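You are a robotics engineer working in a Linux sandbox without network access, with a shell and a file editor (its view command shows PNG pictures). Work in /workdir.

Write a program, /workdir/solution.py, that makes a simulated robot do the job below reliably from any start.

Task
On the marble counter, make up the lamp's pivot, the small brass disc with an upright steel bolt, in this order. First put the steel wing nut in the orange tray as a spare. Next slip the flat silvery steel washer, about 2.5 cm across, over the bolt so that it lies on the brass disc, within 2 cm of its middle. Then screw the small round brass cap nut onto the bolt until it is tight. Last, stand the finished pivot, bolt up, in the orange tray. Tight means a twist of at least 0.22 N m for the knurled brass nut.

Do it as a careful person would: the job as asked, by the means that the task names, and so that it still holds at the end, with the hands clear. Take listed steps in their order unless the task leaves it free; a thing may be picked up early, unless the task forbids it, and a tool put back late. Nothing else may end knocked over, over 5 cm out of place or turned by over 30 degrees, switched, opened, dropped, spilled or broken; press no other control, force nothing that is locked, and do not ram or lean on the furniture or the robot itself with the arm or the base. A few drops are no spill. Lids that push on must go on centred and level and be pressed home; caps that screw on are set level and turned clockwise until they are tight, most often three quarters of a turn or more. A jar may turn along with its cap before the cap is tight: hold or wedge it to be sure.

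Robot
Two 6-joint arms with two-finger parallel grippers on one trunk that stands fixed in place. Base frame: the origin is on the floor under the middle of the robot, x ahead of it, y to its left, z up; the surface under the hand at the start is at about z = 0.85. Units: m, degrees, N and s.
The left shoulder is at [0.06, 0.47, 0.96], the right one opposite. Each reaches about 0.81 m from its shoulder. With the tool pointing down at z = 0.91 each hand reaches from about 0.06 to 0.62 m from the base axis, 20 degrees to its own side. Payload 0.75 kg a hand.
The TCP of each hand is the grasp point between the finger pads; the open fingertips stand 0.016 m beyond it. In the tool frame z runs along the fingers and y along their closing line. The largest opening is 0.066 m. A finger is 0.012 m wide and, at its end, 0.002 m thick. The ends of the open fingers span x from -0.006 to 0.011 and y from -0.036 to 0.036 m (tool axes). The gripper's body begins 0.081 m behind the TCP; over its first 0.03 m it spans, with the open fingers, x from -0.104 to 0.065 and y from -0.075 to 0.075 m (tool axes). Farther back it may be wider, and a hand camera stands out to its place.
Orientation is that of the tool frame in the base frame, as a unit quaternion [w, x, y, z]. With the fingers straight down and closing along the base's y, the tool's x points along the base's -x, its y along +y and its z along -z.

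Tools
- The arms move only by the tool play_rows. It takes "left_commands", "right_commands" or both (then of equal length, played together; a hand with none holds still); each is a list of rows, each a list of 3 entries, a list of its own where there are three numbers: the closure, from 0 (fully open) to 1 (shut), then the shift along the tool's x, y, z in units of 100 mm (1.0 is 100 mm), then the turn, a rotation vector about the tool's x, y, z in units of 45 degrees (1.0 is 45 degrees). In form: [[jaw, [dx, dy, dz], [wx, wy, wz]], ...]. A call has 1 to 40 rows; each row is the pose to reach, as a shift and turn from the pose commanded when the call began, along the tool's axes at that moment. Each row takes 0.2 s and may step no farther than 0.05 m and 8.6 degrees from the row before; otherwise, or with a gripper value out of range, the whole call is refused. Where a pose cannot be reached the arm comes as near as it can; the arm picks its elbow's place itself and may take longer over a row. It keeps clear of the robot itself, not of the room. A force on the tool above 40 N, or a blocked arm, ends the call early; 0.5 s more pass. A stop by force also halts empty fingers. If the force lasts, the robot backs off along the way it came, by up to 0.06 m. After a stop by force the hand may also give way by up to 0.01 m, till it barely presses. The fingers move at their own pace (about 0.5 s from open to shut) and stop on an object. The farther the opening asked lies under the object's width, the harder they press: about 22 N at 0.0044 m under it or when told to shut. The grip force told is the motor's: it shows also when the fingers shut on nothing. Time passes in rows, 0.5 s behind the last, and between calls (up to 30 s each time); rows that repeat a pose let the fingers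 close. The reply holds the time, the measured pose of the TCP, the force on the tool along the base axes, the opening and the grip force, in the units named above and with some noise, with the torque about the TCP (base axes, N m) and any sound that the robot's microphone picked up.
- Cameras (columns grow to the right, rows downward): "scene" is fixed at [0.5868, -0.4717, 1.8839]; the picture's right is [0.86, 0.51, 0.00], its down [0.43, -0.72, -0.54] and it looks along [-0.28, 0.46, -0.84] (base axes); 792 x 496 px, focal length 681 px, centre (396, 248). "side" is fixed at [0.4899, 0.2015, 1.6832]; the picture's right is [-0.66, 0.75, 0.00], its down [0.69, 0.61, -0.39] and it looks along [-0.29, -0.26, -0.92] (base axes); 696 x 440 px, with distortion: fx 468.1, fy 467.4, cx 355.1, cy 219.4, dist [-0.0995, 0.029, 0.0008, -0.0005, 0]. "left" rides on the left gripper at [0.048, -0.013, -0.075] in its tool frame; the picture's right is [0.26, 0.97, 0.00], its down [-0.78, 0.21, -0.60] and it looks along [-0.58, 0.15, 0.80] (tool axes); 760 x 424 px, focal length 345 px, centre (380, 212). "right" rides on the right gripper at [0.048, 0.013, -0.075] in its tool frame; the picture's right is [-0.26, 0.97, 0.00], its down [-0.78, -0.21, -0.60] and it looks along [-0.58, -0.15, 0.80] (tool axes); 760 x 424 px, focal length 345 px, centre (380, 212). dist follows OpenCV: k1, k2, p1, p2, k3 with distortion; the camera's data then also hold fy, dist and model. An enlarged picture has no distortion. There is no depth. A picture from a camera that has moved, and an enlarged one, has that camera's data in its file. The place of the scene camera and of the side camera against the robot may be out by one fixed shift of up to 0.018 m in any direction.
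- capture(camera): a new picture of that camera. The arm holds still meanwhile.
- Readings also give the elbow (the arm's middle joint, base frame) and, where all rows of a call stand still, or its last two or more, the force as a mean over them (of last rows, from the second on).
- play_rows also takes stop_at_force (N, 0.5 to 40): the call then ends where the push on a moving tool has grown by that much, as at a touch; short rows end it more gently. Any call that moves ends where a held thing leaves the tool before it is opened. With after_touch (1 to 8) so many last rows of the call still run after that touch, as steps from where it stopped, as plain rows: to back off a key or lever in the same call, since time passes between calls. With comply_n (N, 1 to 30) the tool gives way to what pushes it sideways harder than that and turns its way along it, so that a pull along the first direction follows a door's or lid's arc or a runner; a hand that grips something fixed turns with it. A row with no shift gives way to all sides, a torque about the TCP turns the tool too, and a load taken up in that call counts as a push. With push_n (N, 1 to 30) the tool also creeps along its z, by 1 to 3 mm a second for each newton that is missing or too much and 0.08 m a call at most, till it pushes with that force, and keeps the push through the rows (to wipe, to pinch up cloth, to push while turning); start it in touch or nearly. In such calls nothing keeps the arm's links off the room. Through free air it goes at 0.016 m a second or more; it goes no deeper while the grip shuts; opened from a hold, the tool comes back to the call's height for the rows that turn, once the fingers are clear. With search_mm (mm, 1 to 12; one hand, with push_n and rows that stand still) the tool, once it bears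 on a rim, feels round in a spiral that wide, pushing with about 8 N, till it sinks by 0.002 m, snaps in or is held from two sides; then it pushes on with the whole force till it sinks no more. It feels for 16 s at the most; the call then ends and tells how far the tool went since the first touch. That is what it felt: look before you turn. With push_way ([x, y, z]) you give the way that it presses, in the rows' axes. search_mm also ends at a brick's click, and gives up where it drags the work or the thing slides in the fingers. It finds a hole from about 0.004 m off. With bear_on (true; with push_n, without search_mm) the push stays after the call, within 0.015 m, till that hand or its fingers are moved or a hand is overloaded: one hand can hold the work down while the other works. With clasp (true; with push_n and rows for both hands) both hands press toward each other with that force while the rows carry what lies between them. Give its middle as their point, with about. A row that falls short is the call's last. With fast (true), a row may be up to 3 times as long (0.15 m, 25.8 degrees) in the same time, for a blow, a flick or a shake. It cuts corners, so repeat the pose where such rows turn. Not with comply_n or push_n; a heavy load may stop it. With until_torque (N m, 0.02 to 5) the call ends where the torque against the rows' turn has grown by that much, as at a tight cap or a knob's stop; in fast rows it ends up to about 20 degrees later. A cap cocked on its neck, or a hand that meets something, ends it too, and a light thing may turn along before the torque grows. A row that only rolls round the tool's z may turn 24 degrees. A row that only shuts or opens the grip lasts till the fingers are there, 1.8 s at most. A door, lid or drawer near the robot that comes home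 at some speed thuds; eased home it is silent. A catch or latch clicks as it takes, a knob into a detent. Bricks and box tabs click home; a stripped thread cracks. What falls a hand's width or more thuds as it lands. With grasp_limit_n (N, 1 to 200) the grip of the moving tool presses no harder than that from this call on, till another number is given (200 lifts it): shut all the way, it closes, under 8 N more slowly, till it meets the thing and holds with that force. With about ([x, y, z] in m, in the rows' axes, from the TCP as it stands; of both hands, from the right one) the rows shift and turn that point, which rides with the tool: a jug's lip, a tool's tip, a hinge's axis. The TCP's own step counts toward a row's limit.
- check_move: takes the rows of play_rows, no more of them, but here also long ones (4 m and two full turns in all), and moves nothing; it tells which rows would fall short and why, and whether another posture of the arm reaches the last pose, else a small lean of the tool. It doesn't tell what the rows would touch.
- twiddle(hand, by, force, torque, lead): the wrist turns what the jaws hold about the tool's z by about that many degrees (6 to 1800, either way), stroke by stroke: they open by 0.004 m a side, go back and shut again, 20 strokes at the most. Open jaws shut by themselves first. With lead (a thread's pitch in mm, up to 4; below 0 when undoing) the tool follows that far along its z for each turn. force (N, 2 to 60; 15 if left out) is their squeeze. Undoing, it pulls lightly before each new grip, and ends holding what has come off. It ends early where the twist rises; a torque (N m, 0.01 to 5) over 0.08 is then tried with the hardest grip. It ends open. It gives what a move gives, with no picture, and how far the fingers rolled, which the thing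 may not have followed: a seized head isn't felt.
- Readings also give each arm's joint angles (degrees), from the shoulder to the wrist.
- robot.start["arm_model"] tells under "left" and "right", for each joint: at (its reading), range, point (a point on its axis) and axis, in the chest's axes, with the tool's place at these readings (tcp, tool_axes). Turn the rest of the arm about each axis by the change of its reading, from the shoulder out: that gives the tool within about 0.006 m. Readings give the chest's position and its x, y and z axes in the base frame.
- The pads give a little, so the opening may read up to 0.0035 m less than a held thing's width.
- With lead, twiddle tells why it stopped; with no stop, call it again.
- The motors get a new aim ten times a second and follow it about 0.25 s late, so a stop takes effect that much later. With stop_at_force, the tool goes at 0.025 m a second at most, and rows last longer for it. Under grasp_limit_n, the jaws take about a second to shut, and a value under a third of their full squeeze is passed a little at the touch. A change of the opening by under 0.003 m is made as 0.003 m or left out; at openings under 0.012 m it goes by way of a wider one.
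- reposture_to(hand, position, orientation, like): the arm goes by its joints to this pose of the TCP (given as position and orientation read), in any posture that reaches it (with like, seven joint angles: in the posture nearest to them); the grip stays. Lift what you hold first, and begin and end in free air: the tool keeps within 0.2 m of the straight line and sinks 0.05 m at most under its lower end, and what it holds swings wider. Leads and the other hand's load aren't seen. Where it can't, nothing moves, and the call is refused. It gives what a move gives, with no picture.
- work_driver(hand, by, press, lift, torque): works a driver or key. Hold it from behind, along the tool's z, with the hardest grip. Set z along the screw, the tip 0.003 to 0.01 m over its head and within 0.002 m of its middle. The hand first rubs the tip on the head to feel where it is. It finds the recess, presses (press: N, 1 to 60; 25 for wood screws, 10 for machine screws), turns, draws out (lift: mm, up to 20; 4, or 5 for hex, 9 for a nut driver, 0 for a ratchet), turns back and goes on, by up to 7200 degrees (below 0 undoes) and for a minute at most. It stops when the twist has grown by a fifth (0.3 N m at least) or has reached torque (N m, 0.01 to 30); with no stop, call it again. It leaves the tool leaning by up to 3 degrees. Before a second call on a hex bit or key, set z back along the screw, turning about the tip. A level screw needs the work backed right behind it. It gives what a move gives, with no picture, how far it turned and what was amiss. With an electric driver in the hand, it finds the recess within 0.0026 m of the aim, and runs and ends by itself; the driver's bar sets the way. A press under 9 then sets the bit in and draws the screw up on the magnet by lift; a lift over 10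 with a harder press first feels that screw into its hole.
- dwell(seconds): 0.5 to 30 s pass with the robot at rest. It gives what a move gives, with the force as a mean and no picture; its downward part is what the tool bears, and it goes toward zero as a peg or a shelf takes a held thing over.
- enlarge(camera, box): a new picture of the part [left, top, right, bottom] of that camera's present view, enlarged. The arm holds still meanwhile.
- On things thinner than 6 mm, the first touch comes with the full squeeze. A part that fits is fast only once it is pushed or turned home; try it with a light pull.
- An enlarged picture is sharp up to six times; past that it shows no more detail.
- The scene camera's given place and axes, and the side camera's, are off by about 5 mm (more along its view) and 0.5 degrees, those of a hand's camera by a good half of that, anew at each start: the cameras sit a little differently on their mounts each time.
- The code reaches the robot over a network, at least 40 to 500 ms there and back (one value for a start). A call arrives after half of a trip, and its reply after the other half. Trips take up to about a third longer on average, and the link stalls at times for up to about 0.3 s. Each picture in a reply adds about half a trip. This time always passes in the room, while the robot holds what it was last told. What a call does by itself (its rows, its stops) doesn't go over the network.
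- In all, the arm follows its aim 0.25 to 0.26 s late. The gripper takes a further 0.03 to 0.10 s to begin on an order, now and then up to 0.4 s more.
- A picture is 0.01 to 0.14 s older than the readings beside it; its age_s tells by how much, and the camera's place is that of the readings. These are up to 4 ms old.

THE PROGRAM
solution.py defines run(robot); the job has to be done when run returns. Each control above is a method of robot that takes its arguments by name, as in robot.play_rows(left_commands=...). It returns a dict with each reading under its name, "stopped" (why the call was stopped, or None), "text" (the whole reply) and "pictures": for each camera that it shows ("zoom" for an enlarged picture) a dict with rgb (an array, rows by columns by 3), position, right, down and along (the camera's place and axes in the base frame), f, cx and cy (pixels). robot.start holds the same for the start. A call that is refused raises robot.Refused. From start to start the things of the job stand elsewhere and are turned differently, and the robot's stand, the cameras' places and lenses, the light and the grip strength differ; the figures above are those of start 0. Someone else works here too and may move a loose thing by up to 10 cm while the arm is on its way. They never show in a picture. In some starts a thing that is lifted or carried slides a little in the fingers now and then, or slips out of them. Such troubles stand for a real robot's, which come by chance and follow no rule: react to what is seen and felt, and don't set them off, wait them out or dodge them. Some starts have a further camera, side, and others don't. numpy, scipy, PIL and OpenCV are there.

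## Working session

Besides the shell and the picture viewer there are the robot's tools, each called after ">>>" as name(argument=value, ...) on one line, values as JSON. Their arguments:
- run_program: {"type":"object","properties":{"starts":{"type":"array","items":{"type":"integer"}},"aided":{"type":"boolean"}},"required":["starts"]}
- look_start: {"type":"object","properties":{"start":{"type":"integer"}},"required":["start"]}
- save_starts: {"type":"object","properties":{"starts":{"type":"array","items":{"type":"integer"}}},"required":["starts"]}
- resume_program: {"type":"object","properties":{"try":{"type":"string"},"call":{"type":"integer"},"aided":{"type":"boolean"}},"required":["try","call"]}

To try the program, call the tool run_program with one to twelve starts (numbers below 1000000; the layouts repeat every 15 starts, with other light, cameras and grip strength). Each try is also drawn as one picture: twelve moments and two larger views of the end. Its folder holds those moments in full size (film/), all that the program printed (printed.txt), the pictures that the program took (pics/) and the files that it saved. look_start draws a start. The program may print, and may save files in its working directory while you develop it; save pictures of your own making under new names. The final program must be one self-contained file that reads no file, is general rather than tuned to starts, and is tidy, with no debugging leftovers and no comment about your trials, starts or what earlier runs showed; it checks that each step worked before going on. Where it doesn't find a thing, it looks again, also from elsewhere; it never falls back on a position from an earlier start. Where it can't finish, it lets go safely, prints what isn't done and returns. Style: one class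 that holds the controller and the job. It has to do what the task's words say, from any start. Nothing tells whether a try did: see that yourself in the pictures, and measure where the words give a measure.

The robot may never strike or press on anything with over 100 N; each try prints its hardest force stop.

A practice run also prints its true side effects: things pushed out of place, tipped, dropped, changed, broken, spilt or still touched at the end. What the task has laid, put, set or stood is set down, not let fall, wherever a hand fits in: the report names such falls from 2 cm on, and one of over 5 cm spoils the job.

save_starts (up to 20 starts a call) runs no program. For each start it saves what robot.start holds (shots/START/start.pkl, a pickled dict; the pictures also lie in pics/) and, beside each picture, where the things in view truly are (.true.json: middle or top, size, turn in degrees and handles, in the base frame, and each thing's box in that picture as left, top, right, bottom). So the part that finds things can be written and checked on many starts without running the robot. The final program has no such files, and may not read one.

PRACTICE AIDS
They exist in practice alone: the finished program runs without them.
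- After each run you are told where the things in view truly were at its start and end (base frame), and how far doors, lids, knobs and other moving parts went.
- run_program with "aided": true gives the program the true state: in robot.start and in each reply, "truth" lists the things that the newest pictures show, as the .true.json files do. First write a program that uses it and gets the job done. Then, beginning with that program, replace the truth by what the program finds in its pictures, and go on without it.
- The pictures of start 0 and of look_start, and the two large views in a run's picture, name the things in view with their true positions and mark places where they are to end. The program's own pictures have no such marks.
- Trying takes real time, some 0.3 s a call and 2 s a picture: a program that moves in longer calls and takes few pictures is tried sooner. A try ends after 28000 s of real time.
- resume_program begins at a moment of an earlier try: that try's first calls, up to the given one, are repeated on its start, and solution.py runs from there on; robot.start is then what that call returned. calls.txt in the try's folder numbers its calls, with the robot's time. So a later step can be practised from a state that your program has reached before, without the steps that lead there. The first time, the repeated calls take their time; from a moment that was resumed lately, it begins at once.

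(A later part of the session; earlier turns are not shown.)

View /workdir/v/a.jpg

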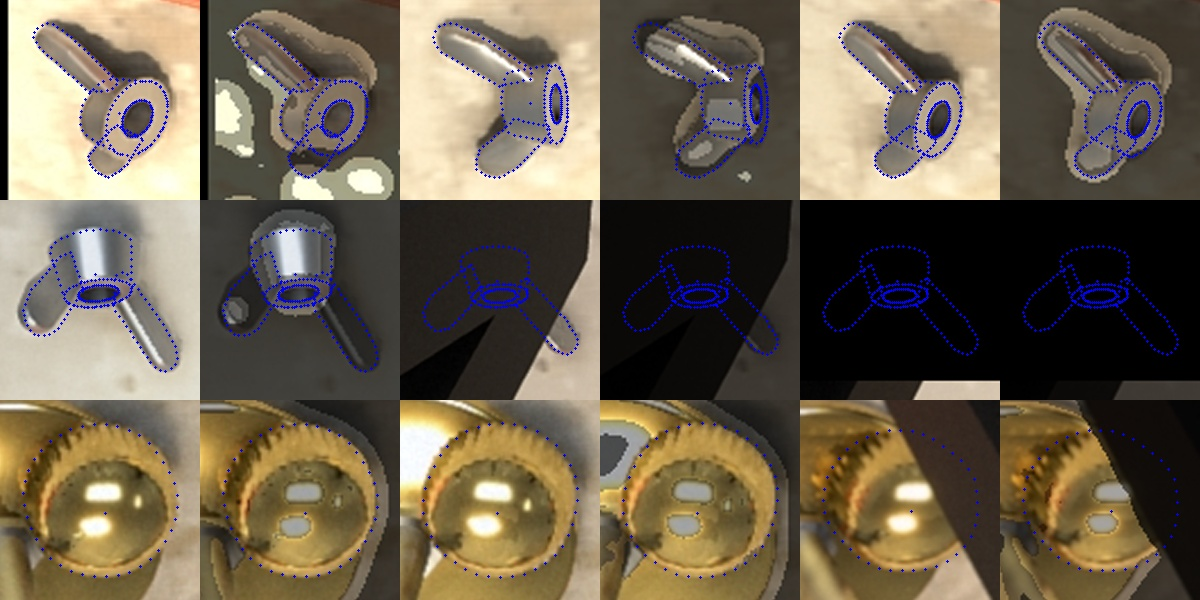

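```bash
cd /workdir && wc -l src/*.py && cat src/10_geometry.py src/20_things.py
```

```text
  322 src/10_geometry.py
  298 src/20_things.py
  110 src/25_chain.py
  174 src/30_arm.py
  203 src/40_look.py
  238 src/50_handle.py
  246 src/60_job.py
   88 src/90_debug.py
 1679 total
"""Makes up the lamp's pivot: wing nut into the tray, washer and cap nut onto the bolt, pivot into the tray.

The hand cameras map the marble's pattern and then read their true poses off it, which makes up for the
soft joints. Poses are 4 x 4 matrices in the counter frame: the base frame, raised to the marble.
"""
import collections
import functools
import itertools

import cv2
import numpy as np
from scipy.ndimage import maximum_filter1d
from scipy.spatial.transform import Rotation

MM = 0.001
HANDS = ("left", "right")
UP = np.array([0.0, 0.0, 1.0])
OPENING = 66 * MM
TIP = np.array([2.8, 0.0, 16.0]) * MM   # middle between the fingertips, tool frame
MAP_CORNER = np.array([0.12, -0.34])
MAP_SIZE = (1160, 1600)
MAP_STEP = 0.5 * MM


# ---------------------------------------------------------------- poses

def pose(rotation=np.eye(3), position=(0, 0, 0)):
    result = np.eye(4)
    result[:3, :3], result[:3, 3] = rotation, position
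    return result


def turn(vector):
    """Rotation matrix of a rotation vector in degrees."""
    return Rotation.from_rotvec(np.asarray(vector, float), degrees=True).as_matrix()


def turn_of(rotation):
    return Rotation.from_matrix(rotation).as_rotvec(degrees=True)


def carry(frame, points):
    return np.asarray(points) @ frame[:3, :3].T + frame[:3, 3]


def shifted(frame, shift):
    return pose(frame[:3, :3], frame[:3, 3] + shift)


def nudged(frame, step):
    return pose(turn(step[3:6]) @ frame[:3, :3], frame[:3, 3] + step[:3])


def pointing(yaw, lean=0.0, toward=None):
    """Tool axes: fingers down, camera looking along the heading yaw; then leaned to point toward a heading."""
    across = turn([0, 0, yaw if toward is None else toward])[:, 1]
    return turn(-lean * across) @ turn([0, 0, yaw]) @ np.diag([-1.0, 1.0, -1.0])


def tips_at(point, axes):
    """The TCP pose that puts the middle of the fingertips at a point."""
    return pose(axes, np.asarray(point) - axes @ TIP)


def upright(x=0.0, y=0.0, z=0.0, yaw=0.0):
    return pose(turn([0, 0, yaw]), (x, y, z))


def path(start, goal, stride=0.03, roll=0.0):
    """Evenly spaced poses from start (left out) to goal, with so much of the turn made round the tool's z."""
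    shift = goal[:3, 3] - start[:3, 3]
    spin = turn_of(goal[:3, :3] @ turn([0, 0, -roll]) @ start[:3, :3].T)
    count = int(max(np.linalg.norm(shift) / stride, (np.linalg.norm(spin) + abs(roll)) / 8)) + 1
    return [nudged(start, part * np.r_[shift, spin]) @ upright(yaw=part * roll)
            for part in np.linspace(0, 1, count + 1)[1:]]


# ---------------------------------------------------------------- pictures
# A view is a dict: rgb, the camera matrix K and the camera's pose T in the counter frame.

def camera_pose(picture):
    axes = np.array([picture["right"], picture["down"], picture["along"]]).T
    return pose(Rotation.from_matrix(axes).as_matrix(), picture["position"])


def view_of(picture, frame):
    matrix = np.array([[picture["f"], 0, picture["cx"] - 0.5],
                       [0, picture.get("fy", picture["f"]), picture["cy"] - 0.5],
                       [0, 0, 1]])
    rgb = np.ascontiguousarray(picture["rgb"])
    if picture.get("dist") is not None:
        rgb = cv2.undistort(rgb, matrix, np.asarray(picture["dist"], float))
    return {"rgb": rgb, "K": matrix, "T": frame}


def project(view, points):
    rays = (np.asarray(points) - view["T"][:3, 3]) @ view["T"][:3, :3] @ view["K"].T
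    return rays[..., :2] / np.maximum(rays[..., 2:], 1e-6)


def on_plane(view, pixels, height=0.0):
    """Where the rays of the pixels meet a level plane."""
    rays = np.c_[pixels, np.ones(len(pixels))] @ np.linalg.inv(view["K"]).T @ view["T"][:3, :3].T
    return view["T"][:3, 3] + rays * (height - view["T"][2, 3]) / rays[:, 2:]


def from_above(view, image, corner, size, height=0.0):
    """An image of the view redrawn on a level grid: columns along x, rows along y."""
    grid = np.c_[np.eye(3)[:, :2] * MAP_STEP, np.r_[corner, height] - view["T"][:3, 3]]
    warp = view["K"] @ view["T"][:3, :3].T @ grid
    flat = cv2.warpPerspective(image, warp, size, flags=cv2.INTER_LINEAR | cv2.WARP_INVERSE_MAP)
    depth = np.add.outer(warp[2, 1] * np.arange(size[1]), warp[2, 0] * np.arange(size[0])) + warp[2, 2]
    flat[depth <= 0] = 0
    return flat


def sample(image, pixels):
    pixels = np.clip(pixels, -9, 9999).astype(np.float32)
    return cv2.remap(image, pixels[..., 0], pixels[..., 1], cv2.INTER_LINEAR)


def blur(image, sigma):
    return cv2.GaussianBlur(image.astype(np.float32), (0, 0), sigma)


# ---------------------------------------------------------------- the marble's pattern

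def pattern(view, corner, size):
    """The marble's fine pattern seen from above, evened out in contrast, and where it is valid."""
    rgb = blur(view["rgb"], 0.7)
    high, low = rgb.max(2), rgb.min(2)
    marble = (high > 0.35 * np.percentile(high, 95)) & (low > 0.55 * high) & (low < 250)
    marble = cv2.erode(marble.astype(np.float32), np.ones((5, 5)), borderValue=0)
    grey = from_above(view, np.log(0.4 * rgb[..., 1] + 0.6 * rgb[..., 2] + 5), corner, size)
    valid = (from_above(view, marble, corner, size) > 0.99).astype(np.float32)

    def mean(image, sigma):
        return blur(image * valid, sigma) / (blur(valid, sigma) + 1e-4)

    detail = mean(grey, 1.2) - mean(grey, 6)
    return valid * detail / np.sqrt(mean(detail ** 2, 10) + 0.008 ** 2), valid


def consistent(first, second, tolerance):
    """The point pairs that one homography explains."""
    if len(first) >= 12:
        _, keep = cv2.findHomography(first, second, cv2.RANSAC, tolerance)
        if keep is not None and keep.sum() >= 12:
            return first[keep.ravel() > 0], second[keep.ravel() > 0]
    return np.zeros((0, 2)), np.zeros((0, 2))


def keypoints(detail, valid):
    image = np.clip(128 + 50 * cv2.pyrDown(detail), 0, 255).astype(np.uint8)
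    points, features = cv2.SIFT_create(3000).detectAndCompute(image, (cv2.pyrDown(valid) > 0.99).astype(np.uint8))
    return 2 * np.array([point.pt for point in points]).reshape(-1, 2), features


def rough_matches(first, second):
    """Like places in two sets of keypoints, however these are turned or shifted."""
    pairs = np.zeros((0, 2), int)
    if min(len(first[0]), len(second[0])) > 12:
        found = cv2.BFMatcher().knnMatch(first[1], second[1], k=2)
        pairs = np.array([(a.queryIdx, a.trainIdx) for a, b in found if a.distance < 0.8 * b.distance], int)
    a, b = first[0][pairs.reshape(-1, 2)[:, 0]], second[0][pairs.reshape(-1, 2)[:, 1]]
    near = np.linalg.norm(a - b, axis=1) < 0.15 / MAP_STEP
    return consistent(a[near], b[near], 3.0)


def fine_matches(first, second, reach, half=16, spacing=20):
    """Like places in two patterns that lie within reach (pixels) of each other."""
    shared = cv2.blur(first[1] * second[1], (2 * half + 1, 2 * half + 1))
    edge = half + reach
    pairs = []
    for y, x in np.argwhere(shared[edge:-edge:spacing, edge:-edge:spacing] > 0.75) * spacing + edge:
        likeness = cv2.matchTemplate(second[0][y - edge:y + edge + 1, x - edge:x + edge + 1],
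                                     first[0][y - half:y + half + 1, x - half:x + half + 1], cv2.TM_CCOEFF_NORMED)
        _, peak, _, (i, j) = cv2.minMaxLoc(likeness)
        if 0.5 < peak < 0.9999 and 0 < min(i, j) and max(i, j) < 2 * reach:
            before, after = likeness[[j, j - 1], [i - 1, i]], likeness[[j, j + 1], [i + 1, i]]
            fine = (before - after) / (2 * (before + after - 2 * peak) - 1e-9)
            pairs.append((x, y, x + i - reach + fine[0], y + j - reach + fine[1]))
    pairs = np.array(pairs, float).reshape(-1, 4)
    return consistent(pairs[:, :2], pairs[:, 2:], 1.0)


def plane_motion(view, pixels):
    """The pixels' places on the counter, their change with the camera's pose, and their coarseness."""
    places = on_plane(view, pixels)
    rays = places - view["T"][:3, 3]
    motion = np.concatenate([np.broadcast_to(np.eye(3), (len(rays), 3, 3)),
                             np.cross(np.eye(3), rays[:, None]).transpose(0, 2, 1) * np.pi / 180], axis=2)
    slide = motion[:, :2] - (rays[:, :2] / rays[:, 2:])[:, :, None] * motion[:, 2:]
    coarse = (rays ** 2).sum(1) / np.abs(rays[:, 2]) / view["K"][0, 0]
    return places[:, :2], slide, 0.08 * MM + 0.15 * coarse


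def robust_rows(slide, gap, noise):
    """Least-squares rows for gaps of a given noise, with outliers weighted down."""
    size = np.linalg.norm(gap, axis=1) / noise
    weight = 1 / noise / np.sqrt(1 + (size / max(1.0, 1.5 * np.median(size))) ** 2)
    return (slide * weight[:, None, None]).reshape(-1, slide.shape[2]), (gap * weight[:, None]).ravel()


def adjust(views, read, ties):
    """Move the cameras, from near their read poses, until tied pixels show the same places."""
    count = len(views)
    trust = np.tile([1 / (6 * MM)] * 3 + [1 / 4.0] * 3, count)
    height = np.tile([0, 0, 1e6, 0, 0, 0], count)
    for _ in range(12):
        drift = np.concatenate([np.r_[view["T"][:3, 3] - frame[:3, 3], turn_of(view["T"][:3, :3] @ frame[:3, :3].T)]
                                for view, frame in zip(views, read)])
        normal = np.diag(trust ** 2) + np.outer(height, height)
        pull = normal @ drift
        for a, b, pixels_a, pixels_b in ties:
            place_a, slide_a, noise_a = plane_motion(views[a], pixels_a)
            place_b, slide_b, noise_b = plane_motion(views[b], pixels_b)
            rows, gap = robust_rows(np.concatenate([slide_a, -slide_b], axis=2), place_a - place_b,
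                                    np.hypot(noise_a, noise_b))
            slots = np.r_[6 * a:6 * a + 6, 6 * b:6 * b + 6]
            normal[np.ix_(slots, slots)] += rows.T @ rows
            pull[slots] += rows.T @ gap
        for view, step in zip(views, np.linalg.solve(normal, -pull).reshape(-1, 6)):
            view["T"] = nudged(view["T"], step)


def grid_places(cells, corner):
    return np.c_[cells * MAP_STEP + corner, np.zeros(len(cells))]


def tie_together(views):
    """Find the true poses of overlapping views of the marble; return the views that are tied in."""
    read = [view["T"] for view in views]
    ties = []
    for rough in (True, False):
        patterns = [pattern(view, MAP_CORNER, MAP_SIZE) for view in views]
        points = [keypoints(*each) for each in patterns] if rough else None
        ties = []
        for a, b in itertools.combinations(range(len(views)), 2):
            cells = rough_matches(points[a], points[b]) if rough else fine_matches(patterns[a], patterns[b], 6)
            if len(cells[0]):
                ties.append((a, b, project(views[a], grid_places(cells[0], MAP_CORNER)),
                             project(views[b], grid_places(cells[1], MAP_CORNER))))
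        adjust(views, read, ties)
    return [view for k, view in enumerate(views) if any(k in tie[:2] for tie in ties)]


def mosaic(views):
    """One pattern of the whole counter; sharper views count for more."""
    total, weights = np.zeros((2,) + MAP_SIZE[::-1], np.float32)
    x, y = (MAP_CORNER[k] + MAP_STEP * np.arange(MAP_SIZE[k]) for k in (0, 1))
    for view in views:
        detail, valid = pattern(view, MAP_CORNER, MAP_SIZE)
        eye = view["T"][:3, 3]
        coarse = (np.add.outer((y - eye[1]) ** 2, (x - eye[0]) ** 2) + eye[2] ** 2) / eye[2] / view["K"][0, 0]
        weight = valid / (0.5 + coarse / MM) ** 2
        total += weight * detail
        weights += weight
    return total / (weights + 1e-6), (weights > 0).astype(np.float32)


def locate_camera(view, marble):
    """Correct the view's pose by the map of the marble; tell whether that worked."""
    guess = view["T"]
    eye, ahead = guess[:3, 3], guess[:2, 2] / max(np.linalg.norm(guess[:2, 2]), 0.3)
    side = int(np.clip(2.2 * eye[2], 0.28, 0.45) / MAP_STEP)
    middle = (eye[:2] + ahead * max(0.6 * eye[2], 0.1) - MAP_CORNER) / MAP_STEP
    x, y = np.clip(middle - side / 2, 0, np.array(MAP_SIZE) - side).astype(int)
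    corner = MAP_CORNER + MAP_STEP * np.array([x, y])
    known = [layer[y:y + side, x:x + side] for layer in marble]

    def improve(match):
        seen, mapped = match(pattern(view, corner, (side, side)))
        if not len(seen):
            return None
        pixels, targets = project(view, grid_places(seen, corner)), grid_places(mapped, corner)[:, :2]
        trust = np.diag([1 / (5 * MM)] * 3 + [1 / 2.0] * 3)
        for _ in range(6):
            places, slide, noise = plane_motion(view, pixels)
            rows, gap = robust_rows(slide, places - targets, noise)
            drift = np.r_[view["T"][:3, 3] - eye, turn_of(view["T"][:3, :3] @ guess[:3, :3].T)]
            step = np.linalg.lstsq(np.vstack([rows, trust]), -np.r_[gap, trust @ drift], rcond=None)[0]
            view["T"] = nudged(view["T"], step)
        if np.median(np.linalg.norm(places - targets, axis=1) / noise) > 1.5:
            return None
        return np.median(np.linalg.norm(seen - mapped, axis=1))

    for match in (lambda seen: fine_matches(seen, known, 12),
                  lambda seen: rough_matches(keypoints(*seen), keypoints(*known))):
        moved = improve(match)
        if moved is not None and (moved < 1.5 or improve(lambda seen: fine_matches(seen, known, 4)) is not None):
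            return True
        view["T"] = guess
    return False


# ---------------------------------------------------------------- the fingers

def mount_by_fingers(view, width):
    """The camera's true pose in the tool frame, from the dark fingertips; and how clear they were."""
    points, ahead = [], []
    for side in (-1, 1):
        corners = np.array([[10.5, 4.2, 6], [7.7, 1.4, 16], [7.7, 0, 16], [-2.1, 0, 16], [-9.1, 1.9, -4]]) * MM
        corners[:, 1] = side * (corners[:, 1] + width / 2)
        for k in (0, 2, 3):
            edge = corners[k + 1] - corners[k]
            points += [corners[k] + edge * part for part in np.linspace(0.1, 0.9 if k == 2 else 0.5, 12)]
            ahead += [edge * 0.01 * side] * 12
    points = np.array(points)
    along = project(view, points + ahead) - project(view, points)
    outward = along[:, ::-1] * [-1, 1] / np.linalg.norm(along, axis=1)[:, None]
    light = np.minimum(view["rgb"].max(2) / np.percentile(view["rgb"].max(2), 80), 0.8)
    offset, clear = np.zeros(3), 0.0
    for step, count in ((0.9 * MM, 12), (0.3 * MM, 5), (0.08 * MM, 6)):
        gap = max(1.0, step * view["K"][0, 0] / 0.1)
        offsets = offset + step * np.array(list(itertools.product(range(-count, count + 1), repeat=3)))
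        pixels = project(view, points - offsets[:, None])
        smooth = blur(light, gap * 0.6)
        scores = (sample(smooth, pixels + gap * outward) - sample(smooth, pixels - gap * outward)).mean(1)
        offset, clear = offsets[scores.argmax()], scores.max()
< truncated lines 331-351 >
...ide * x, y, z) for x, z in profile for y in (-1.2, 1.2)]) * MM


SHAPES = {
    "tray": [np.vstack([rounded(125.2, 85.2, 12, 20.2), rounded(120, 80, 10, 2)])],
    "pivot": [rings((33.4, 0.3), (33.5, 3.1))],
    "cap nut": [rings((14.35, 0), (14.35, 8.6), (11.4, 15.3), (6, 18.2), (1, 19))],
    "washer": [rings((11.85, 2.1)), rings((6.4, 2.1))],
    "wing nut": [rings((5.95, 8.5)), rings((3.55, 8.5)), wing(-1), wing(1)],
    "bolt end": [rings((3.0, 59.8))],
}
# The shapes as seen from any side, and the turns about x and y in which things may come to rest.
ALL_ROUND = {
    "pivot": SHAPES["pivot"] * 2 + [rings((5.2, 8), (5.4, 60))],
    "cap nut": SHAPES["cap nut"] * 2 + [rings((5.4, 0))[::-1]],
    "washer": [rings((11.85, 0), (11.85, 2.1)), rings((6.4, 2.1)), rings((6.4, 0))[::-1]],
    "wing nut": SHAPES["wing nut"] + [rings((7.2, 0), (5.95, 8.5)), rings((7.2, 0))[::-1], rings((3.55, 0))[::-1]],
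}
TILTS = {"pivot": [(0, 20), (0, 113)], "cap nut": [(0, 5), (0, 90), (0, 133), (0, 175)], "washer": [(0, 15), (0, 60)],
         "wing nut": [(114, 0), (0, 25), (30, 0), (0, 50), (25, 45), (-25, 45)]}
# Height and radii (mm) of the circles by which the round things are spotted.
CIRCLES = {"pivot": (2.1, [33.5]), "cap nut": (8.5, [14.3]), "washer": (2.1, [11.9, 6.4]),
           "wing nut": (8.5, [5.95, 3.55])}
RADIUS = {"tray": 50 * MM, "pivot": 33.5 * MM, "cap nut": 14 * MM, "washer": 12 * MM, "wing nut": 19 * MM}
BRASS = ("pivot", "cap nut")
GOOD_FIT = {"tray": 0.55, "pivot": 0.55, "cap nut": 0.52, "washer": 0.58, "wing nut": 0.45}


def contour(view, solids, frame, count=60):
    """Points along the solids' outlines in the thing's own frame, and their normals in the picture."""
    points, normals = [np.zeros((1, 3))], [np.zeros((1, 2))]
    for solid in solids:
        pixels = project(view, carry(frame, solid))
        if len(solid) == 60 and cv2.contourArea(pixels.astype(np.float32), oriented=True) > 0:
            continue
        loop = cv2.convexHull(pixels.astype(np.float32), returnPoints=False).ravel()
        loop = np.r_[loop, loop[0]]
        sides = np.diff(pixels[loop], axis=0)
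        lengths = np.linalg.norm(sides, axis=1) + 1e-9
        run = np.r_[0, np.cumsum(lengths)]
        stops = (np.arange(count) + 0.5) / count * run[-1]
        points.append(np.array([np.interp(stops, run, axis) for axis in solid[loop].T]).T)
        normals.append((sides[:, ::-1] * [1, -1] / lengths[:, None])[np.searchsorted(run, stops) - 1])
    return np.vstack(points), np.vstack(normals)


def pixel_size(view, point):
    return max((point - view["T"][:3, 3]) @ view["T"][:3, 2], 0.01) / view["K"][0, 0]


def unhidden(view):
    """Where the picture shows no dark finger or arm."""
    if "unhidden" not in view:
        light = blur(view["rgb"].max(2), 1.0)
        dark = cv2.morphologyEx((light < 0.33 * np.percentile(light, 95)).astype(np.uint8),
                                cv2.MORPH_OPEN, np.ones((3, 3), np.uint8))
        _, labels = cv2.connectedComponents(dark)
        at_border = np.r_[labels[0], labels[-1], labels[:, 0], labels[:, -1]]
        free = ~np.isin(labels, at_border[at_border > 0])
        view["unhidden"] = cv2.erode(free.astype(np.float32), np.ones((7, 7)), borderValue=0)
    return view["unhidden"]


def edges(image, sigma):
    """The colour structure tensor (xx, xy, yy), scaled so that a clear edge gives about one."""
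    smooth = np.log(blur(image, sigma) + 30)
    dx, dy = (cv2.Sobel(smooth, cv2.CV_32F, *order, scale=sigma / 8) for order in ((1, 0), (0, 1)))
    tensor = np.dstack([np.einsum("ijk,ijk->ij", a, b) for a, b in ((dx, dx), (dx, dy), (dy, dy))])
    energy = tensor[..., 0] + tensor[..., 2]
    return tensor / (energy + 0.012 * np.sqrt(energy) + 0.008 ** 2)[..., None]


def edge_scores(view, solids, frame, trials, slack):
    """For each trial pose near a frame, how well edges follow the outline; and the part in view."""
    points, normals = contour(view, solids, frame)
    seen = sample(unhidden(view), project(view, carry(frame, points))[None])[0] > 0.5
    if seen.mean() < 0.15:
        return np.zeros(len(trials)), 0.0
    sigma = float(np.clip(round(2 * slack / pixel_size(view, frame[:3, 3])) / 2, 0.8, 5))
    if ("edges", sigma) not in view:
        view["edges", sigma] = edges(view["rgb"], sigma) * view.get("focus", unhidden(view))[..., None]
    moved = points[seen] @ trials[:, :3, :3].transpose(0, 2, 1) + trials[:, None, :3, 3]
    x, y = normals[seen].T
    across = np.c_[x * x - y * y, 4 * x * y, y * y - x * x]
    return np.einsum("tpk,pk->t", sample(view["edges", sigma], project(view, moved)), across) / len(seen), seen.mean()


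def fit(views, solids, frame, spread, plane=np.eye(3)):
    """The pose within spread (x, y, z, turns about them) of a frame that best fits the views' edges.

    Also gives the fit's quality, from 0 to 1, and how much of the outline was in view."""
    spread = np.r_[spread, np.zeros(6 - len(spread))]
    free = np.flatnonzero(spread)
    count = {1: 20, 2: 12, 3: 6}.get(len(free), 2)
    lattice = np.array(list(itertools.product(np.linspace(-1, 1, 2 * count + 1), repeat=len(free))))
    while True:
        steps = np.zeros((len(lattice), 6))
        steps[:, free] = lattice * spread[free]
        trials = np.tile(np.eye(4), (len(steps), 1, 1))
        trials[:, :3, :3] = turn(steps[:, 3:] @ plane.T) @ frame[:3, :3]
        trials[:, :3, 3] = frame[:3, 3] + steps[:, :3] @ plane.T
        pitch = spread[:3].max() / count
        results = [edge_scores(view, solids, frame, trials, max(0.5 * pitch, 0.12 * MM)) for view in views]
        scores, seen = (sum(each) for each in zip(*results))
        if not seen:
            return frame, 0.0, 0.0
        frame = trials[scores.argmax()]
        if pitch < 0.07 * MM:
            return frame, scores.max() / seen, seen
        spread = spread * min(0.55, 2.0 / count)


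def tints(view):
    """Each pixel's brightness, green and blue, the latter against red, all relative to the marble's."""
    if "tints" not in view:
        rgb = blur(view["rgb"], 1.0) + 1
        values = np.dstack([rgb[..., 0], rgb[..., 1] / rgb[..., 0], rgb[..., 2] / rgb[..., 0]])
        some = values[::4, ::4].reshape(-1, 3)
        marble = some[(some[:, 0] > 0.5 * np.percentile(some[:, 0], 95)) & (some[:, 1] > 0.78) & (some[:, 2] > 0.6)]
        view["tints"] = values / (np.median(marble, axis=0) if len(marble) > 200 else np.float32([200, 0.93, 0.84]))
    return view["tints"]


def looks_like(name, views, frame):
    """Whether the colours in and around a fitted outline suit that thing."""
    inside, around = [], []
    for view in views:
        outline = project(view, carry(frame, contour(view, [np.vstack(SHAPES[name])], frame)[0]))
        for scales, found in (((0.6, 0.8), inside), ((1.3, 1.5), around)):
            pixels = outline.mean(0) + np.multiply.outer(scales, outline - outline.mean(0))
            shown = sample(unhidden(view), pixels) > 0.5
            if shown.any():
                found.append(sample(tints(view), pixels)[shown])
    if not inside or not around:
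        return False
    green, blue = np.percentile(np.vstack(inside), 35, axis=0)[1:]
    if name == "tray":
        return green < 0.78
    on_counter = np.median(np.vstack(around)[:, 0]) > 0.5
    return on_counter and (green > 0.72 and blue < 0.78) == (name in BRASS)


def footprint(view, height):
    """The map cells that a view covers well: their slices, first corner and size."""
    rows, columns = view["rgb"].shape[:2]
    places = on_plane(view, np.mgrid[0:columns:15j, 0:rows:15j].reshape(2, -1).T, height)
    cells = (places[(places - view["T"][:3, 3]) @ view["T"][:3, 2] > 0, :2] - MAP_CORNER) / MAP_STEP
    low = np.clip(cells.min(0, initial=1e9), 0, np.array(MAP_SIZE) - 8).astype(int)
    high = np.clip(cells.max(0, initial=0), low + 8, MAP_SIZE).astype(int)
    return np.s_[low[1]:high[1], low[0]:high[0]], MAP_CORNER + low * MAP_STEP, tuple((high - low).tolist())


def tray_guesses(views):
    orange, shown = np.zeros((2,) + MAP_SIZE[::-1], np.float32)
    for view in views:
        cells, corner, size = footprint(view, 18 * MM)
        light, green, _ = np.moveaxis(tints(view), 2, 0)
        orange[cells] += from_above(view, unhidden(view) * ((green < 0.76) & (light > 0.5)), corner, size, 18 * MM)
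        shown[cells] += from_above(view, unhidden(view), corner, size, 18 * MM)
    mask = cv2.morphologyEx((orange > 0.5 * shown + 0.1).astype(np.uint8), cv2.MORPH_OPEN, np.ones((5, 5), np.uint8))
    guesses = []
    for blob in cv2.findContours(mask, cv2.RETR_EXTERNAL, cv2.CHAIN_APPROX_SIMPLE)[0]:
        middle, sides, angle = cv2.minAreaRect(blob)
        if 0.05 < min(sides) * MAP_STEP < 0.11 and 0.09 < max(sides) * MAP_STEP < 0.16:
            guesses.append(pose(turn([0, 0, angle + 90 * (sides[0] < sides[1])]),
                                grid_places(np.array([middle]), MAP_CORNER)[0]))
    return guesses


def peak_places(score, allowed):
    """The four highest allowed peaks of a map."""
    peaks = np.argwhere((score == cv2.dilate(score, np.ones((25, 25)))) & (score > 0.08))
    places = grid_places(peaks[np.argsort(-score[tuple(peaks.T)]), ::-1], MAP_CORNER)
    return [place for place in places if allowed(place)][:4]


def round_guesses(name, views, allowed):
    """The places where edges best follow that thing's circles."""
    height, radii = CIRCLES[name]
    field = np.zeros(MAP_SIZE[::-1] + (3,), np.float32)
    for view in views:
        cells, corner, size = footprint(view, height * MM)
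        xx, xy, yy = np.moveaxis(edges(from_above(view, view["rgb"], corner, size, height * MM), 0.9), 2, 0)
        shown = from_above(view, unhidden(view), corner, size, height * MM)
        field[cells] += np.dstack([(xx - yy) * shown, 2 * xy * shown, shown])
    reach = int(max(radii) * MM / MAP_STEP) + 4
    y, x = np.mgrid[-reach:reach + 1, -reach:reach + 1]
    band = sum(np.exp(-(np.hypot(x, y) - radius * MM / MAP_STEP) ** 2) for radius in radii)
    angle = 2 * np.arctan2(y, x)
    along, askew, shown = (cv2.filter2D(field[..., k].copy(), -1, band * factor / band.sum())
                           for k, factor in enumerate((np.cos(angle), np.sin(angle), 1)))
    return [pose(position=place) for place in peak_places((along + askew) / (shown + 0.5), allowed)]


def refit(name, views, frame, slack, fallen=None):
    """A thing's pose near a frame, on the same level; the fit's quality; how much was in view."""
    swing = {"tray": 1000, "wing nut": 4000}.get(name, 3000 if fallen else 0) * slack
    return fit(views, fallen or SHAPES[name], frame, [slack, slack, 0, 0, 0, swing])


def spot(name, views, allowed):
    """The pose of a thing that stands on the counter at an allowed place, or None."""
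    best, best_quality = None, GOOD_FIT[name]
    for guess in tray_guesses(views) if name == "tray" else round_guesses(name, views, allowed):
        if name == "wing nut":
            guess = max((guess @ pose(turn([0, 0, yaw])) for yaw in range(0, 180, 5)), key=lambda frame: sum(
                edge_scores(view, SHAPES[name], frame, frame[None], 0.5 * MM)[0][0] for view in views))
        frame, quality, seen = refit(name, views, guess, (12 if name == "tray" else 2.5) * MM)
        quality *= min(1.0, seen / 0.6)
        if quality > best_quality and allowed(frame[:3, 3]) and looks_like(name, views, frame):
            best, best_quality = frame, quality
    return best


def metal(view, name):
    """Where a picture has the colour of that thing's metal."""
    light, green, blue = np.moveaxis(tints(view), 2, 0)
    if name in BRASS:
        return unhidden(view) * ((green > 0.72) & (blue < 0.68))
    return unhidden(view) * ((green > 0.85) & (blue > 0.85) & ((blue > 1.15) | (light < 0.6)))


def metal_guesses(name, views, allowed):
    """The places where the views agree on a small patch of that thing's metal."""
    share, shown = np.zeros((2,) + MAP_SIZE[::-1], np.float32)
    height = {"pivot": 25, "cap nut": 12}.get(name, 7) * MM
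    for view in views:
        cells, corner, size = footprint(view, height)
        share[cells] += from_above(view, metal(view, name), corner, size, height)
        shown[cells] += from_above(view, unhidden(view), corner, size, height)
    near, around = (blur(share, sigma) / (blur(shown, sigma) + 0.3)
                    for sigma in np.array([0.4, 1.2]) * RADIUS[name] / MAP_STEP)
    return peak_places(near * (1 - around) ** 2, allowed)


def resting_guesses(views, solids, tilts, place, pitch):
    """For each tilt, the two poses near a place whose outlines best suit the edges."""
    lattice = np.zeros((15 * 15, 4, 4))
    lattice[:, :2, 3] = pitch * np.mgrid[-7:8, -7:8].reshape(2, -1).T
    for tilt in tilts:
        guesses = []
        for yaw in range(0, 360, 15):
            axes = turn([0, 0, yaw]) @ turn([*tilt, 0])
            frame = pose(axes, place - (np.vstack(solids) @ axes[2]).min() * UP)
            scores = sum(edge_scores(view, solids, frame, frame + lattice, pitch / 2)[0] for view in views)
            guesses.append((np.max(scores), frame + lattice[np.argmax(scores)]))
        yield from (frame for _, frame in sorted(guesses, key=lambda guess: -guess[0])[:2])


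def spot_fallen(name, views, allowed):
    """The pose of a metal thing that may lie any way up, from views of several sides; or None."""
    focused = [{"rgb": view["rgb"], "K": view["K"], "T": view["T"],
                "focus": (blur(metal(view, name), 5) > 0.1) * unhidden(view)} for view in views]
    middle = np.vstack(ALL_ROUND[name]).mean(0)
    solids, pitch = [solid - middle for solid in ALL_ROUND[name]], RADIUS[name] / 12
    best, best_quality = None, 0.42
    for place in metal_guesses(name, views, allowed):
        near = [view for view in focused if sample(unhidden(view), project(view, place + np.vstack(solids)[None])).any()]
        for frame in resting_guesses(near, solids, TILTS[name], place, pitch) if near else ():
            for spread in ([2 * pitch] * 3, [pitch, pitch, 0, 12, 12, 12], [pitch] * 3):
                frame, quality, seen = fit(near, solids, frame, spread)
                if quality < best_quality / 2:
                    break
            frame, quality = frame @ upright(*-middle), quality * min(1.0, seen / 1.2)
            if quality > best_quality and allowed(frame[:3, 3]):
                best, best_quality = frame, quality
    return best


def true_scale(views, things):
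    """By how much the map has to grow for the tray and the disc to have their real sizes."""
    def quality(scale):
        return sum(fit(views, [solid / scale for solid in SHAPES[name]], things[name], [0.8 * MM] * 2)[1]
                   for name in ("tray", "pivot") if things.get(name) is not None)

    scales = np.linspace(0.97, 1.03, 31)
    scores = np.array([quality(scale) for scale in scales])
    weights = np.exp((scores - scores.max()) / 0.02)
    return weights @ scales / weights.sum()
```

```bash
cd /workdir && sed -n 1,30p src/20_things.py; cat src/25_chain.py src/30_arm.py
```

```text
# ---------------------------------------------------------------- the things
# A shape is a list of convex solids, each given by points around the middle of the thing's foot.
# A single ring shows only from the side from which it runs counter-clockwise.

def rings(*sections):
    """Points on circles around z, each given by radius and height in mm."""
    angles = np.linspace(0, 2 * np.pi, 60, endpoint=False)
    return np.vstack([np.c_[r * np.cos(angles), r * np.sin(angles), np.full(60, z)] for r, z in sections]) * MM


def rounded(length, width, radius, height):
    corner = rings((radius, height)) @ turn([0, 0, 3])
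    return corner + np.sign(corner) * [length / 2 - radius, width / 2 - radius, 0] * MM


def wing(side):
    profile = [(7.2, 3.0), (5.3, 9.5), (14.0, 18.8), (16.8, 19.5), (18.5, 18.0), (18.8, 15.5), (16.3, 11.5)]
    return np.array([(side * x, y, z) for x, z in profile for y in (-1.2, 1.2)]) * MM


SHAPES = {
    "tray": [np.vstack([rounded(125.2, 85.2, 12, 20.2), rounded(120, 80, 10, 2)])],
    "pivot": [rings((33.4, 0.3), (33.5, 3.1))],
    "cap nut": [rings((14.35, 0), (14.35, 8.6), (11.4, 15.3), (6, 18.2), (1, 19))],
    "washer": [rings((11.85, 2.1)), rings((6.4, 2.1))],
    "wing nut": [rings((5.95, 8.5)), rings((3.55, 8.5)), wing(-1), wing(1)],
    "bolt end": [rings((3.0, 59.8))],
}
# The shapes as seen from any side, and the turns about x and y in which things may come to rest.

# ---------------------------------------------------------------- room and reach
# A bulk is a list of boxes in mm: the spans along x, y and z, and a radius added round the sides.

BULKS = {
    "tray": [(-62, 62, 36, 42, 0, 22, 0), (-62, 62, -42, -36, 0, 22, 0),
             (56, 62, -42, 42, 0, 22, 0), (-62, -56, -42, 42, 0, 22, 0)],
    "pivot": [(0, 0, 0, 0, 0, 5, 33.5), (0, 0, 0, 0, 0, 60, 6)],
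    "cap nut": [(0, 0, 0, 0, 0, 19, 14)],
    "washer": [(0, 0, 0, 0, 0, 3, 12)],
    "wing nut": [(0, 0, 0, 0, 0, 9, 7), (-17, 17, 0, 0, 3, 19, 2)],
}


def hand_bulk(hand, opening):
    """The rail, body, wrist, the two cameras with their stalks, and the fingers, in the tool frame."""
    camera = -13 if hand == "left" else 13
    boxes = [(-20, 20, -75, 75, -98, -74), (-38, 30, -18, 18, -135, -80), (-30, 30, -30, 30, -220, -135),
             (-104, -63, -22, 22, -112, -90), (-112, -38, -22, 22, -137, -105),
             (20, 65, camera - 9, camera + 9, -89, -66)]
    for z in range(16, -74, -10):
        thick, wide = min(4 + 0.44 * (16 - z), 26), min(7 + 0.33 * (16 - z), 28)
        boxes += [(2 - wide, 2 + wide, y, y + thick, z - 10, z) for y in (opening / 2 / MM, -opening / 2 / MM - thick)]
    return [box + (0,) for box in boxes]


@functools.lru_cache(maxsize=None)
def hand_points(hand, opening):
    return MM * np.vstack([list(itertools.product(*(np.linspace(low, high, int(high - low) // 14 + 2)
                                                    for low, high in np.reshape(box[:6], (3, 2)))))
                           for box in hand_bulk(hand, opening)])


def room(points, bulk, frame):
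    """The least distance from points to a bulk that stands at a frame."""
    boxes = np.array(bulk) * MM
    local = carry(np.linalg.inv(frame), points)[:, None]
    beyond = np.maximum(np.maximum(boxes[:, 0:6:2] - local, local - boxes[:, 1:6:2]), 0)
    return np.hypot(np.maximum(np.hypot(beyond[..., 0], beyond[..., 1]) - boxes[:, 6], 0), beyond[..., 2]).min()


def unit(vector):
    return vector / (np.linalg.norm(vector) + 1e-12)


def arccos(cosine):
    return np.degrees(np.arccos(np.clip(cosine, -1, 1)))


def heading(vector):
    return np.degrees(np.arctan2(vector[1], vector[0]))


def arm_of(start, hand):
    """The shoulder's place and the lengths of the upper arm, the forearm and the hand."""
    model = start["arm_model"][hand]
    joints = np.array([model["point"][1], model["point"][3], model["point"][5], model["tcp"]])
    return joints[0] + start["chest position"], np.linalg.norm(np.diff(joints, axis=0), axis=1)


def posture(arm, tool):
    """How an arm stands for a read tool pose: its angles, and its joints as point, axis and stiffness."""
    shoulder, (upper, lower, hand) = arm
    wrist = tool[:3, 3] - hand * tool[:3, 2]
    span = np.linalg.norm(wrist - shoulder)
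    across = unit(np.cross(UP, wrist - shoulder))
    rise = arccos((upper ** 2 + span ** 2 - lower ** 2) / (2 * upper * span))
    elbow = shoulder + upper * turn(-rise * across) @ unit(wrist - shoulder)
    forearm = unit(wrist - elbow)
    hinge = unit(np.cross(forearm, tool[:3, 2]))
    return {"lift": 90 - arccos((elbow - shoulder)[2] / upper),
            "bend": arccos((span ** 2 - upper ** 2 - lower ** 2) / (2 * upper * lower)),
            "swivel": arccos(hinge @ across),
            "flex": arccos(forearm @ tool[:3, 2]),
            "roll": heading([hinge @ tool[:3, 1], hinge @ tool[:3, 0]]),
            "joints": [(shoulder, across, 265), (elbow, across, 227), (wrist, forearm, 10.4), (wrist, hinge, 37)]}


def swung(arm, tool, angle):
    """A read tool pose turned upward about the shoulder."""
    shoulder, across, _ = posture(arm, tool)["joints"][0]
    swing = turn(-angle * across)
    return pose(swing, shoulder - swing @ shoulder) @ tool


def raised(arm, tool, height):
    """A read tool pose lifted by the shoulder alone."""
    return swung(arm, tool, np.degrees(height / np.linalg.norm((tool[:3, 3] - arm[0])[:2])))


def sag(arm, tool):
    """By about how many degrees the shoulder trails its aim while it lifts the arm."""
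    return 3.2 * np.linalg.norm((tool[:3, 3] - arm[0])[:2])


# ---------------------------------------------------------------- grips

# The pads' point of contact (x, and depth behind the tips), its height on the thing, the opening
# around and on the thing, all in mm; and the steepest lean of the hand in degrees.
Grip = collections.namedtuple("Grip", "x depth height opening width lean")
GRIPS = {"wing nut": Grip(2.8, 3.0, 5.0, 25, 12, 40), "washer": Grip(2.8, 1.2, 1.2, 38, 22.6, 20),
         "cap nut": Grip(0.8, 4.0, 5.5, 44, 26.6, 40), "pivot": Grip(2.0, 10.0, 54.0, 44, 26.6, 40)}


def grip_on(name, lean=0):
    """A thing's pose in the tool frame when a hand that leans so far grips it."""
    grip, axes = GRIPS[name], pointing(0, lean)
    pad = np.array([grip.x + 2 * np.sign(lean), 0, 16 - grip.depth])
    height = grip.height + 3 * np.sin(np.radians(abs(lean)))
    return np.linalg.inv(pose(axes, (height * UP - axes @ pad) * MM))


# ---------------------------------------------------------------- the job

STATIONS = [("right", 0.29, -0.16, 0), ("left", 0.29, 0.03, -15), ("left", 0.29, 0.12, -5),
            ("left", 0.29, 0.22, 0), ("right", 0.29, -0.04, 15)]    # hand, x, y and yaw for an overview
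REST = {"left": (0.25, 0.38, 0.16), "right": (0.25, -0.38, 0.16)}
MEETING = np.array([0.37, 0.15, 0.055])     # where both hands can work on the pivot at once
CLEAR_HEIGHT = 0.1                          # of empty fingertips on their way
TRAY_FLOOR, TRAY_RIM = 3 * MM, 22 * MM
TRAY_INSIDE = np.array([56, 36]) * MM       # half the length and width
DISC_TOP, BOLT_TOP, THREAD_END = 5 * MM, 60 * MM, 49 * MM
PITCH = 1.5 * MM
TIGHT = 0.22                                # N m
WRIST_STOP = 160.0                          # degrees of roll to either side


class PivotJob:
    """Controls both arms and does the job. A step that goes wrong raises RuntimeError and is tried again."""

    def __init__(self, robot):
        self.robot = robot
        self.state = robot.start
        self.first_pictures = robot.start["pictures"]
        self.arms = {hand: arm_of(robot.start, hand) for hand in HANDS}
        self.aim = {hand: self.read(hand) for hand in HANDS}
        self.opening = dict.fromkeys(HANDS, OPENING)
        self.error = {hand: upright(z=-0.85) for hand in HANDS}
        self.read_mount, self.mount = {}, {}
        self.marble = self.area = None
        self.things = {}                    # each loose thing's pose; None while it is lost from sight
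        self.last_seen = {}                 # where each lost thing was
        self.fallen = {}                    # the shape of each fallen thing, in an upright frame under its grip
        self.held = dict.fromkeys(HANDS)    # the name of what each hand carries
        self.hold = None                    # the carried thing's pose in the tool frame
        self.span = OPENING                 # the opening with which it was taken

    # ------------------------------------------------------------ the arms

    def call(self, tool, **arguments):
        reply = getattr(self.robot, tool)(**arguments)
        if "left_position" in reply:
            self.state = reply
        return reply

    def read(self, hand):
        w, x, y, z = self.state[hand + "_orientation"]
        return pose(Rotation.from_quat([x, y, z, w]).as_matrix(), self.state[hand + "_position"])

    def corrected(self, hand, read):
        error = self.error[hand]
        return pose(error[:3, :3] @ read[:3, :3], read[:3, 3] + error[:3, 3])

    def as_read(self, hand, frame):
        error = self.error[hand]
        return pose(error[:3, :3].T @ frame[:3, :3], frame[:3, 3] - error[:3, 3])

    def where(self, hand):
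        return self.corrected(hand, self.read(hand))

    def width(self, hand):
        return self.state[hand + "_width"]

    def angles(self, hand, tool):
        return posture(self.arms[hand], self.as_read(hand, tool))

    def miss(self, hand, goal):
        """The shift of the fingertips and the turn that are still lacking."""
        now = self.where(hand)
        return carry(goal, TIP) - carry(now, TIP), turn_of(goal[:3, :3] @ now[:3, :3].T)

    def play(self, hand, aims):
        """Send read poses as rows; tell whether they ran to their end."""
        for first in range(0, len(aims), 40):
            batch = aims[first:first + 40]
            steps = [np.linalg.inv(self.aim[hand]) @ aim for aim in batch]
            rows = [[1 - self.opening[hand] / OPENING, (step[:3, 3] * 10).tolist(),
                     (turn_of(step[:3, :3]) / 45).tolist()] for step in steps]
            reply = self.call("play_rows", **{hand + "_commands": rows})
            self.aim[hand] = batch[-1]
            if reply["stopped"] or "out of reach" in reply["text"]:
                self.aim[hand] = self.read(hand)
                return False
        return True

    def taut(self, hand, goal):
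        """The aim with the shoulder's friction taken up toward a read pose; and whether the shoulder lifts."""
        arm, aim = self.arms[hand], self.aim[hand]
        now, aimed, wanted = (posture(arm, tool)["lift"] for tool in (self.read(hand), aim, goal))
        if wanted > now + 0.25:
            return swung(arm, aim, max(0.0, now + sag(arm, aim) - aimed)), True
        return swung(arm, aim, min(0.0, now - aimed) if wanted < now - 0.25 else 0.0), False

    def relax(self, hand):
        """Aim the shoulder at the middle of its friction, so that a small load moves it neither way."""
        arm, aim = self.arms[hand], self.aim[hand]
        now, aimed = (posture(arm, tool)["lift"] for tool in (self.read(hand), aim))
        self.play(hand, [swung(arm, aim, now + sag(arm, aim) / 3 - aimed)])

    def glide(self, hand, goal, stride=0.03):
        """Go straight to about a pose; the soft joints leave the tool some millimetres off."""
        arm, goal = self.arms[hand], self.as_read(hand, goal)
        for pace in (stride, stride / 3):
            start, lifting = self.taut(hand, goal)
            aims = path(start, swung(arm, goal, sag(arm, goal) * lifting), pace)
            if self.play(hand, [start] + aims + aims[-1:]):
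                return
        raise RuntimeError(f"the {hand} hand was stopped on its way")

    def nudge(self, hand, shift, spin=(0, 0, 0), dip=0.0):
        """Move the fingertips on from where they are, keeping the joints' lag; then dip by the shoulder alone."""
        arm, lever = self.arms[hand], self.aim[hand][:3, :3] @ TIP
        step = np.r_[shift + lever - turn(spin) @ lever, spin]
        start, _ = self.taut(hand, raised(arm, nudged(self.read(hand), step), -dip))
        aims = path(start, raised(arm, nudged(start, step), -dip), 0.01)
        if not self.play(hand, [start] + aims + aims[-1:]):
            raise RuntimeError(f"the {hand} hand was stopped")

    def settle(self, hand, goal, across, height=2 * MM):
        """Work the tool onto a pose in free air, against the joints' friction, growing less choosy."""
        for patience in np.linspace(1, 2.5, 20):
            shift, spin = self.miss(hand, goal)
            if max(np.linalg.norm(shift[:2]) / across, abs(shift[2]) / height, np.linalg.norm(spin)) < patience:
                return
            self.nudge(hand, shift - np.clip(0.3 * shift, -2 * MM, 2 * MM), spin - np.clip(0.5 * spin, -0.4, 0.4))

    def press(self, hand, force):
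        """Bear down harder by so many newtons, without dragging sideways."""
        tool, step = self.read(hand), np.zeros(6)
        for point, axis, stiffness in posture(self.arms[hand], tool)["joints"]:
            motion = np.cross(axis, tool[:3, 3] - point)
            step -= np.r_[motion, np.degrees(axis)] * motion[2] * force / stiffness
        self.play(hand, path(self.aim[hand], nudged(self.aim[hand], step), 0.005))

    def lower(self, hand, goal, steer=True):
        """Ease the tool down to a pose, or until it touches something; return the height that is left.

        The shoulder leads and the other joints follow only as far as it has gone, so a stall does not drag."""
        stalled = sunk = 0.0
        for _ in range(60):
            shift, spin = self.miss(hand, goal)
            if shift[2] > -0.9 * MM:
                break
            drop = min(2.5 * MM, -shift[2])
            self.nudge(hand, steer * np.r_[0.5 * shift[:2], -sunk], steer * 0.3 * spin, drop - steer * sunk)
            sunk = self.miss(hand, goal)[0][2] - shift[2]
            stalled = stalled + drop if sunk < 0.25 * drop else 0.0
            push = self.state[hand + "_wrist_force"][2]
            if stalled > np.interp(push, [7, 14], [11 * MM, 0]):
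                self.press(hand, min(-3, 8 - push))
                break
        return -self.miss(hand, goal)[0][2]

    def alight(self, hand, goal, height, across):
        """Line up at a height over a pose and sink onto it by the shoulder alone, anew if the tool drifts off."""
        def over(rise):
            return self.corrected(hand, raised(self.arms[hand], self.as_read(hand, goal), rise))

        for patience in np.linspace(1.4, 3, 7):
            self.settle(hand, over(height), across)
            self.lower(hand, over(0.55 * height), steer=False)
            if np.linalg.norm(self.miss(hand, over(-self.miss(hand, goal)[0][2]))[0]) < patience * across:
                break
        return self.lower(hand, goal, steer=False)

    def roll(self, hand, angle, pitch=0.0, pace=20.0):
        """Turn the tool round its own z, clockwise if above zero, following a thread's pitch."""
        parts = np.linspace(0, angle, int(abs(angle) / pace) + 2)[1:]
        if not self.play(hand, [self.aim[hand] @ upright(z=pitch * part / 360, yaw=part) for part in parts]):
            raise RuntimeError(f"the {hand} wrist was stopped")

    def set_opening(self, hand, opening):
        self.opening[hand] = opening
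        self.play(hand, [self.aim[hand]] * 2)
```

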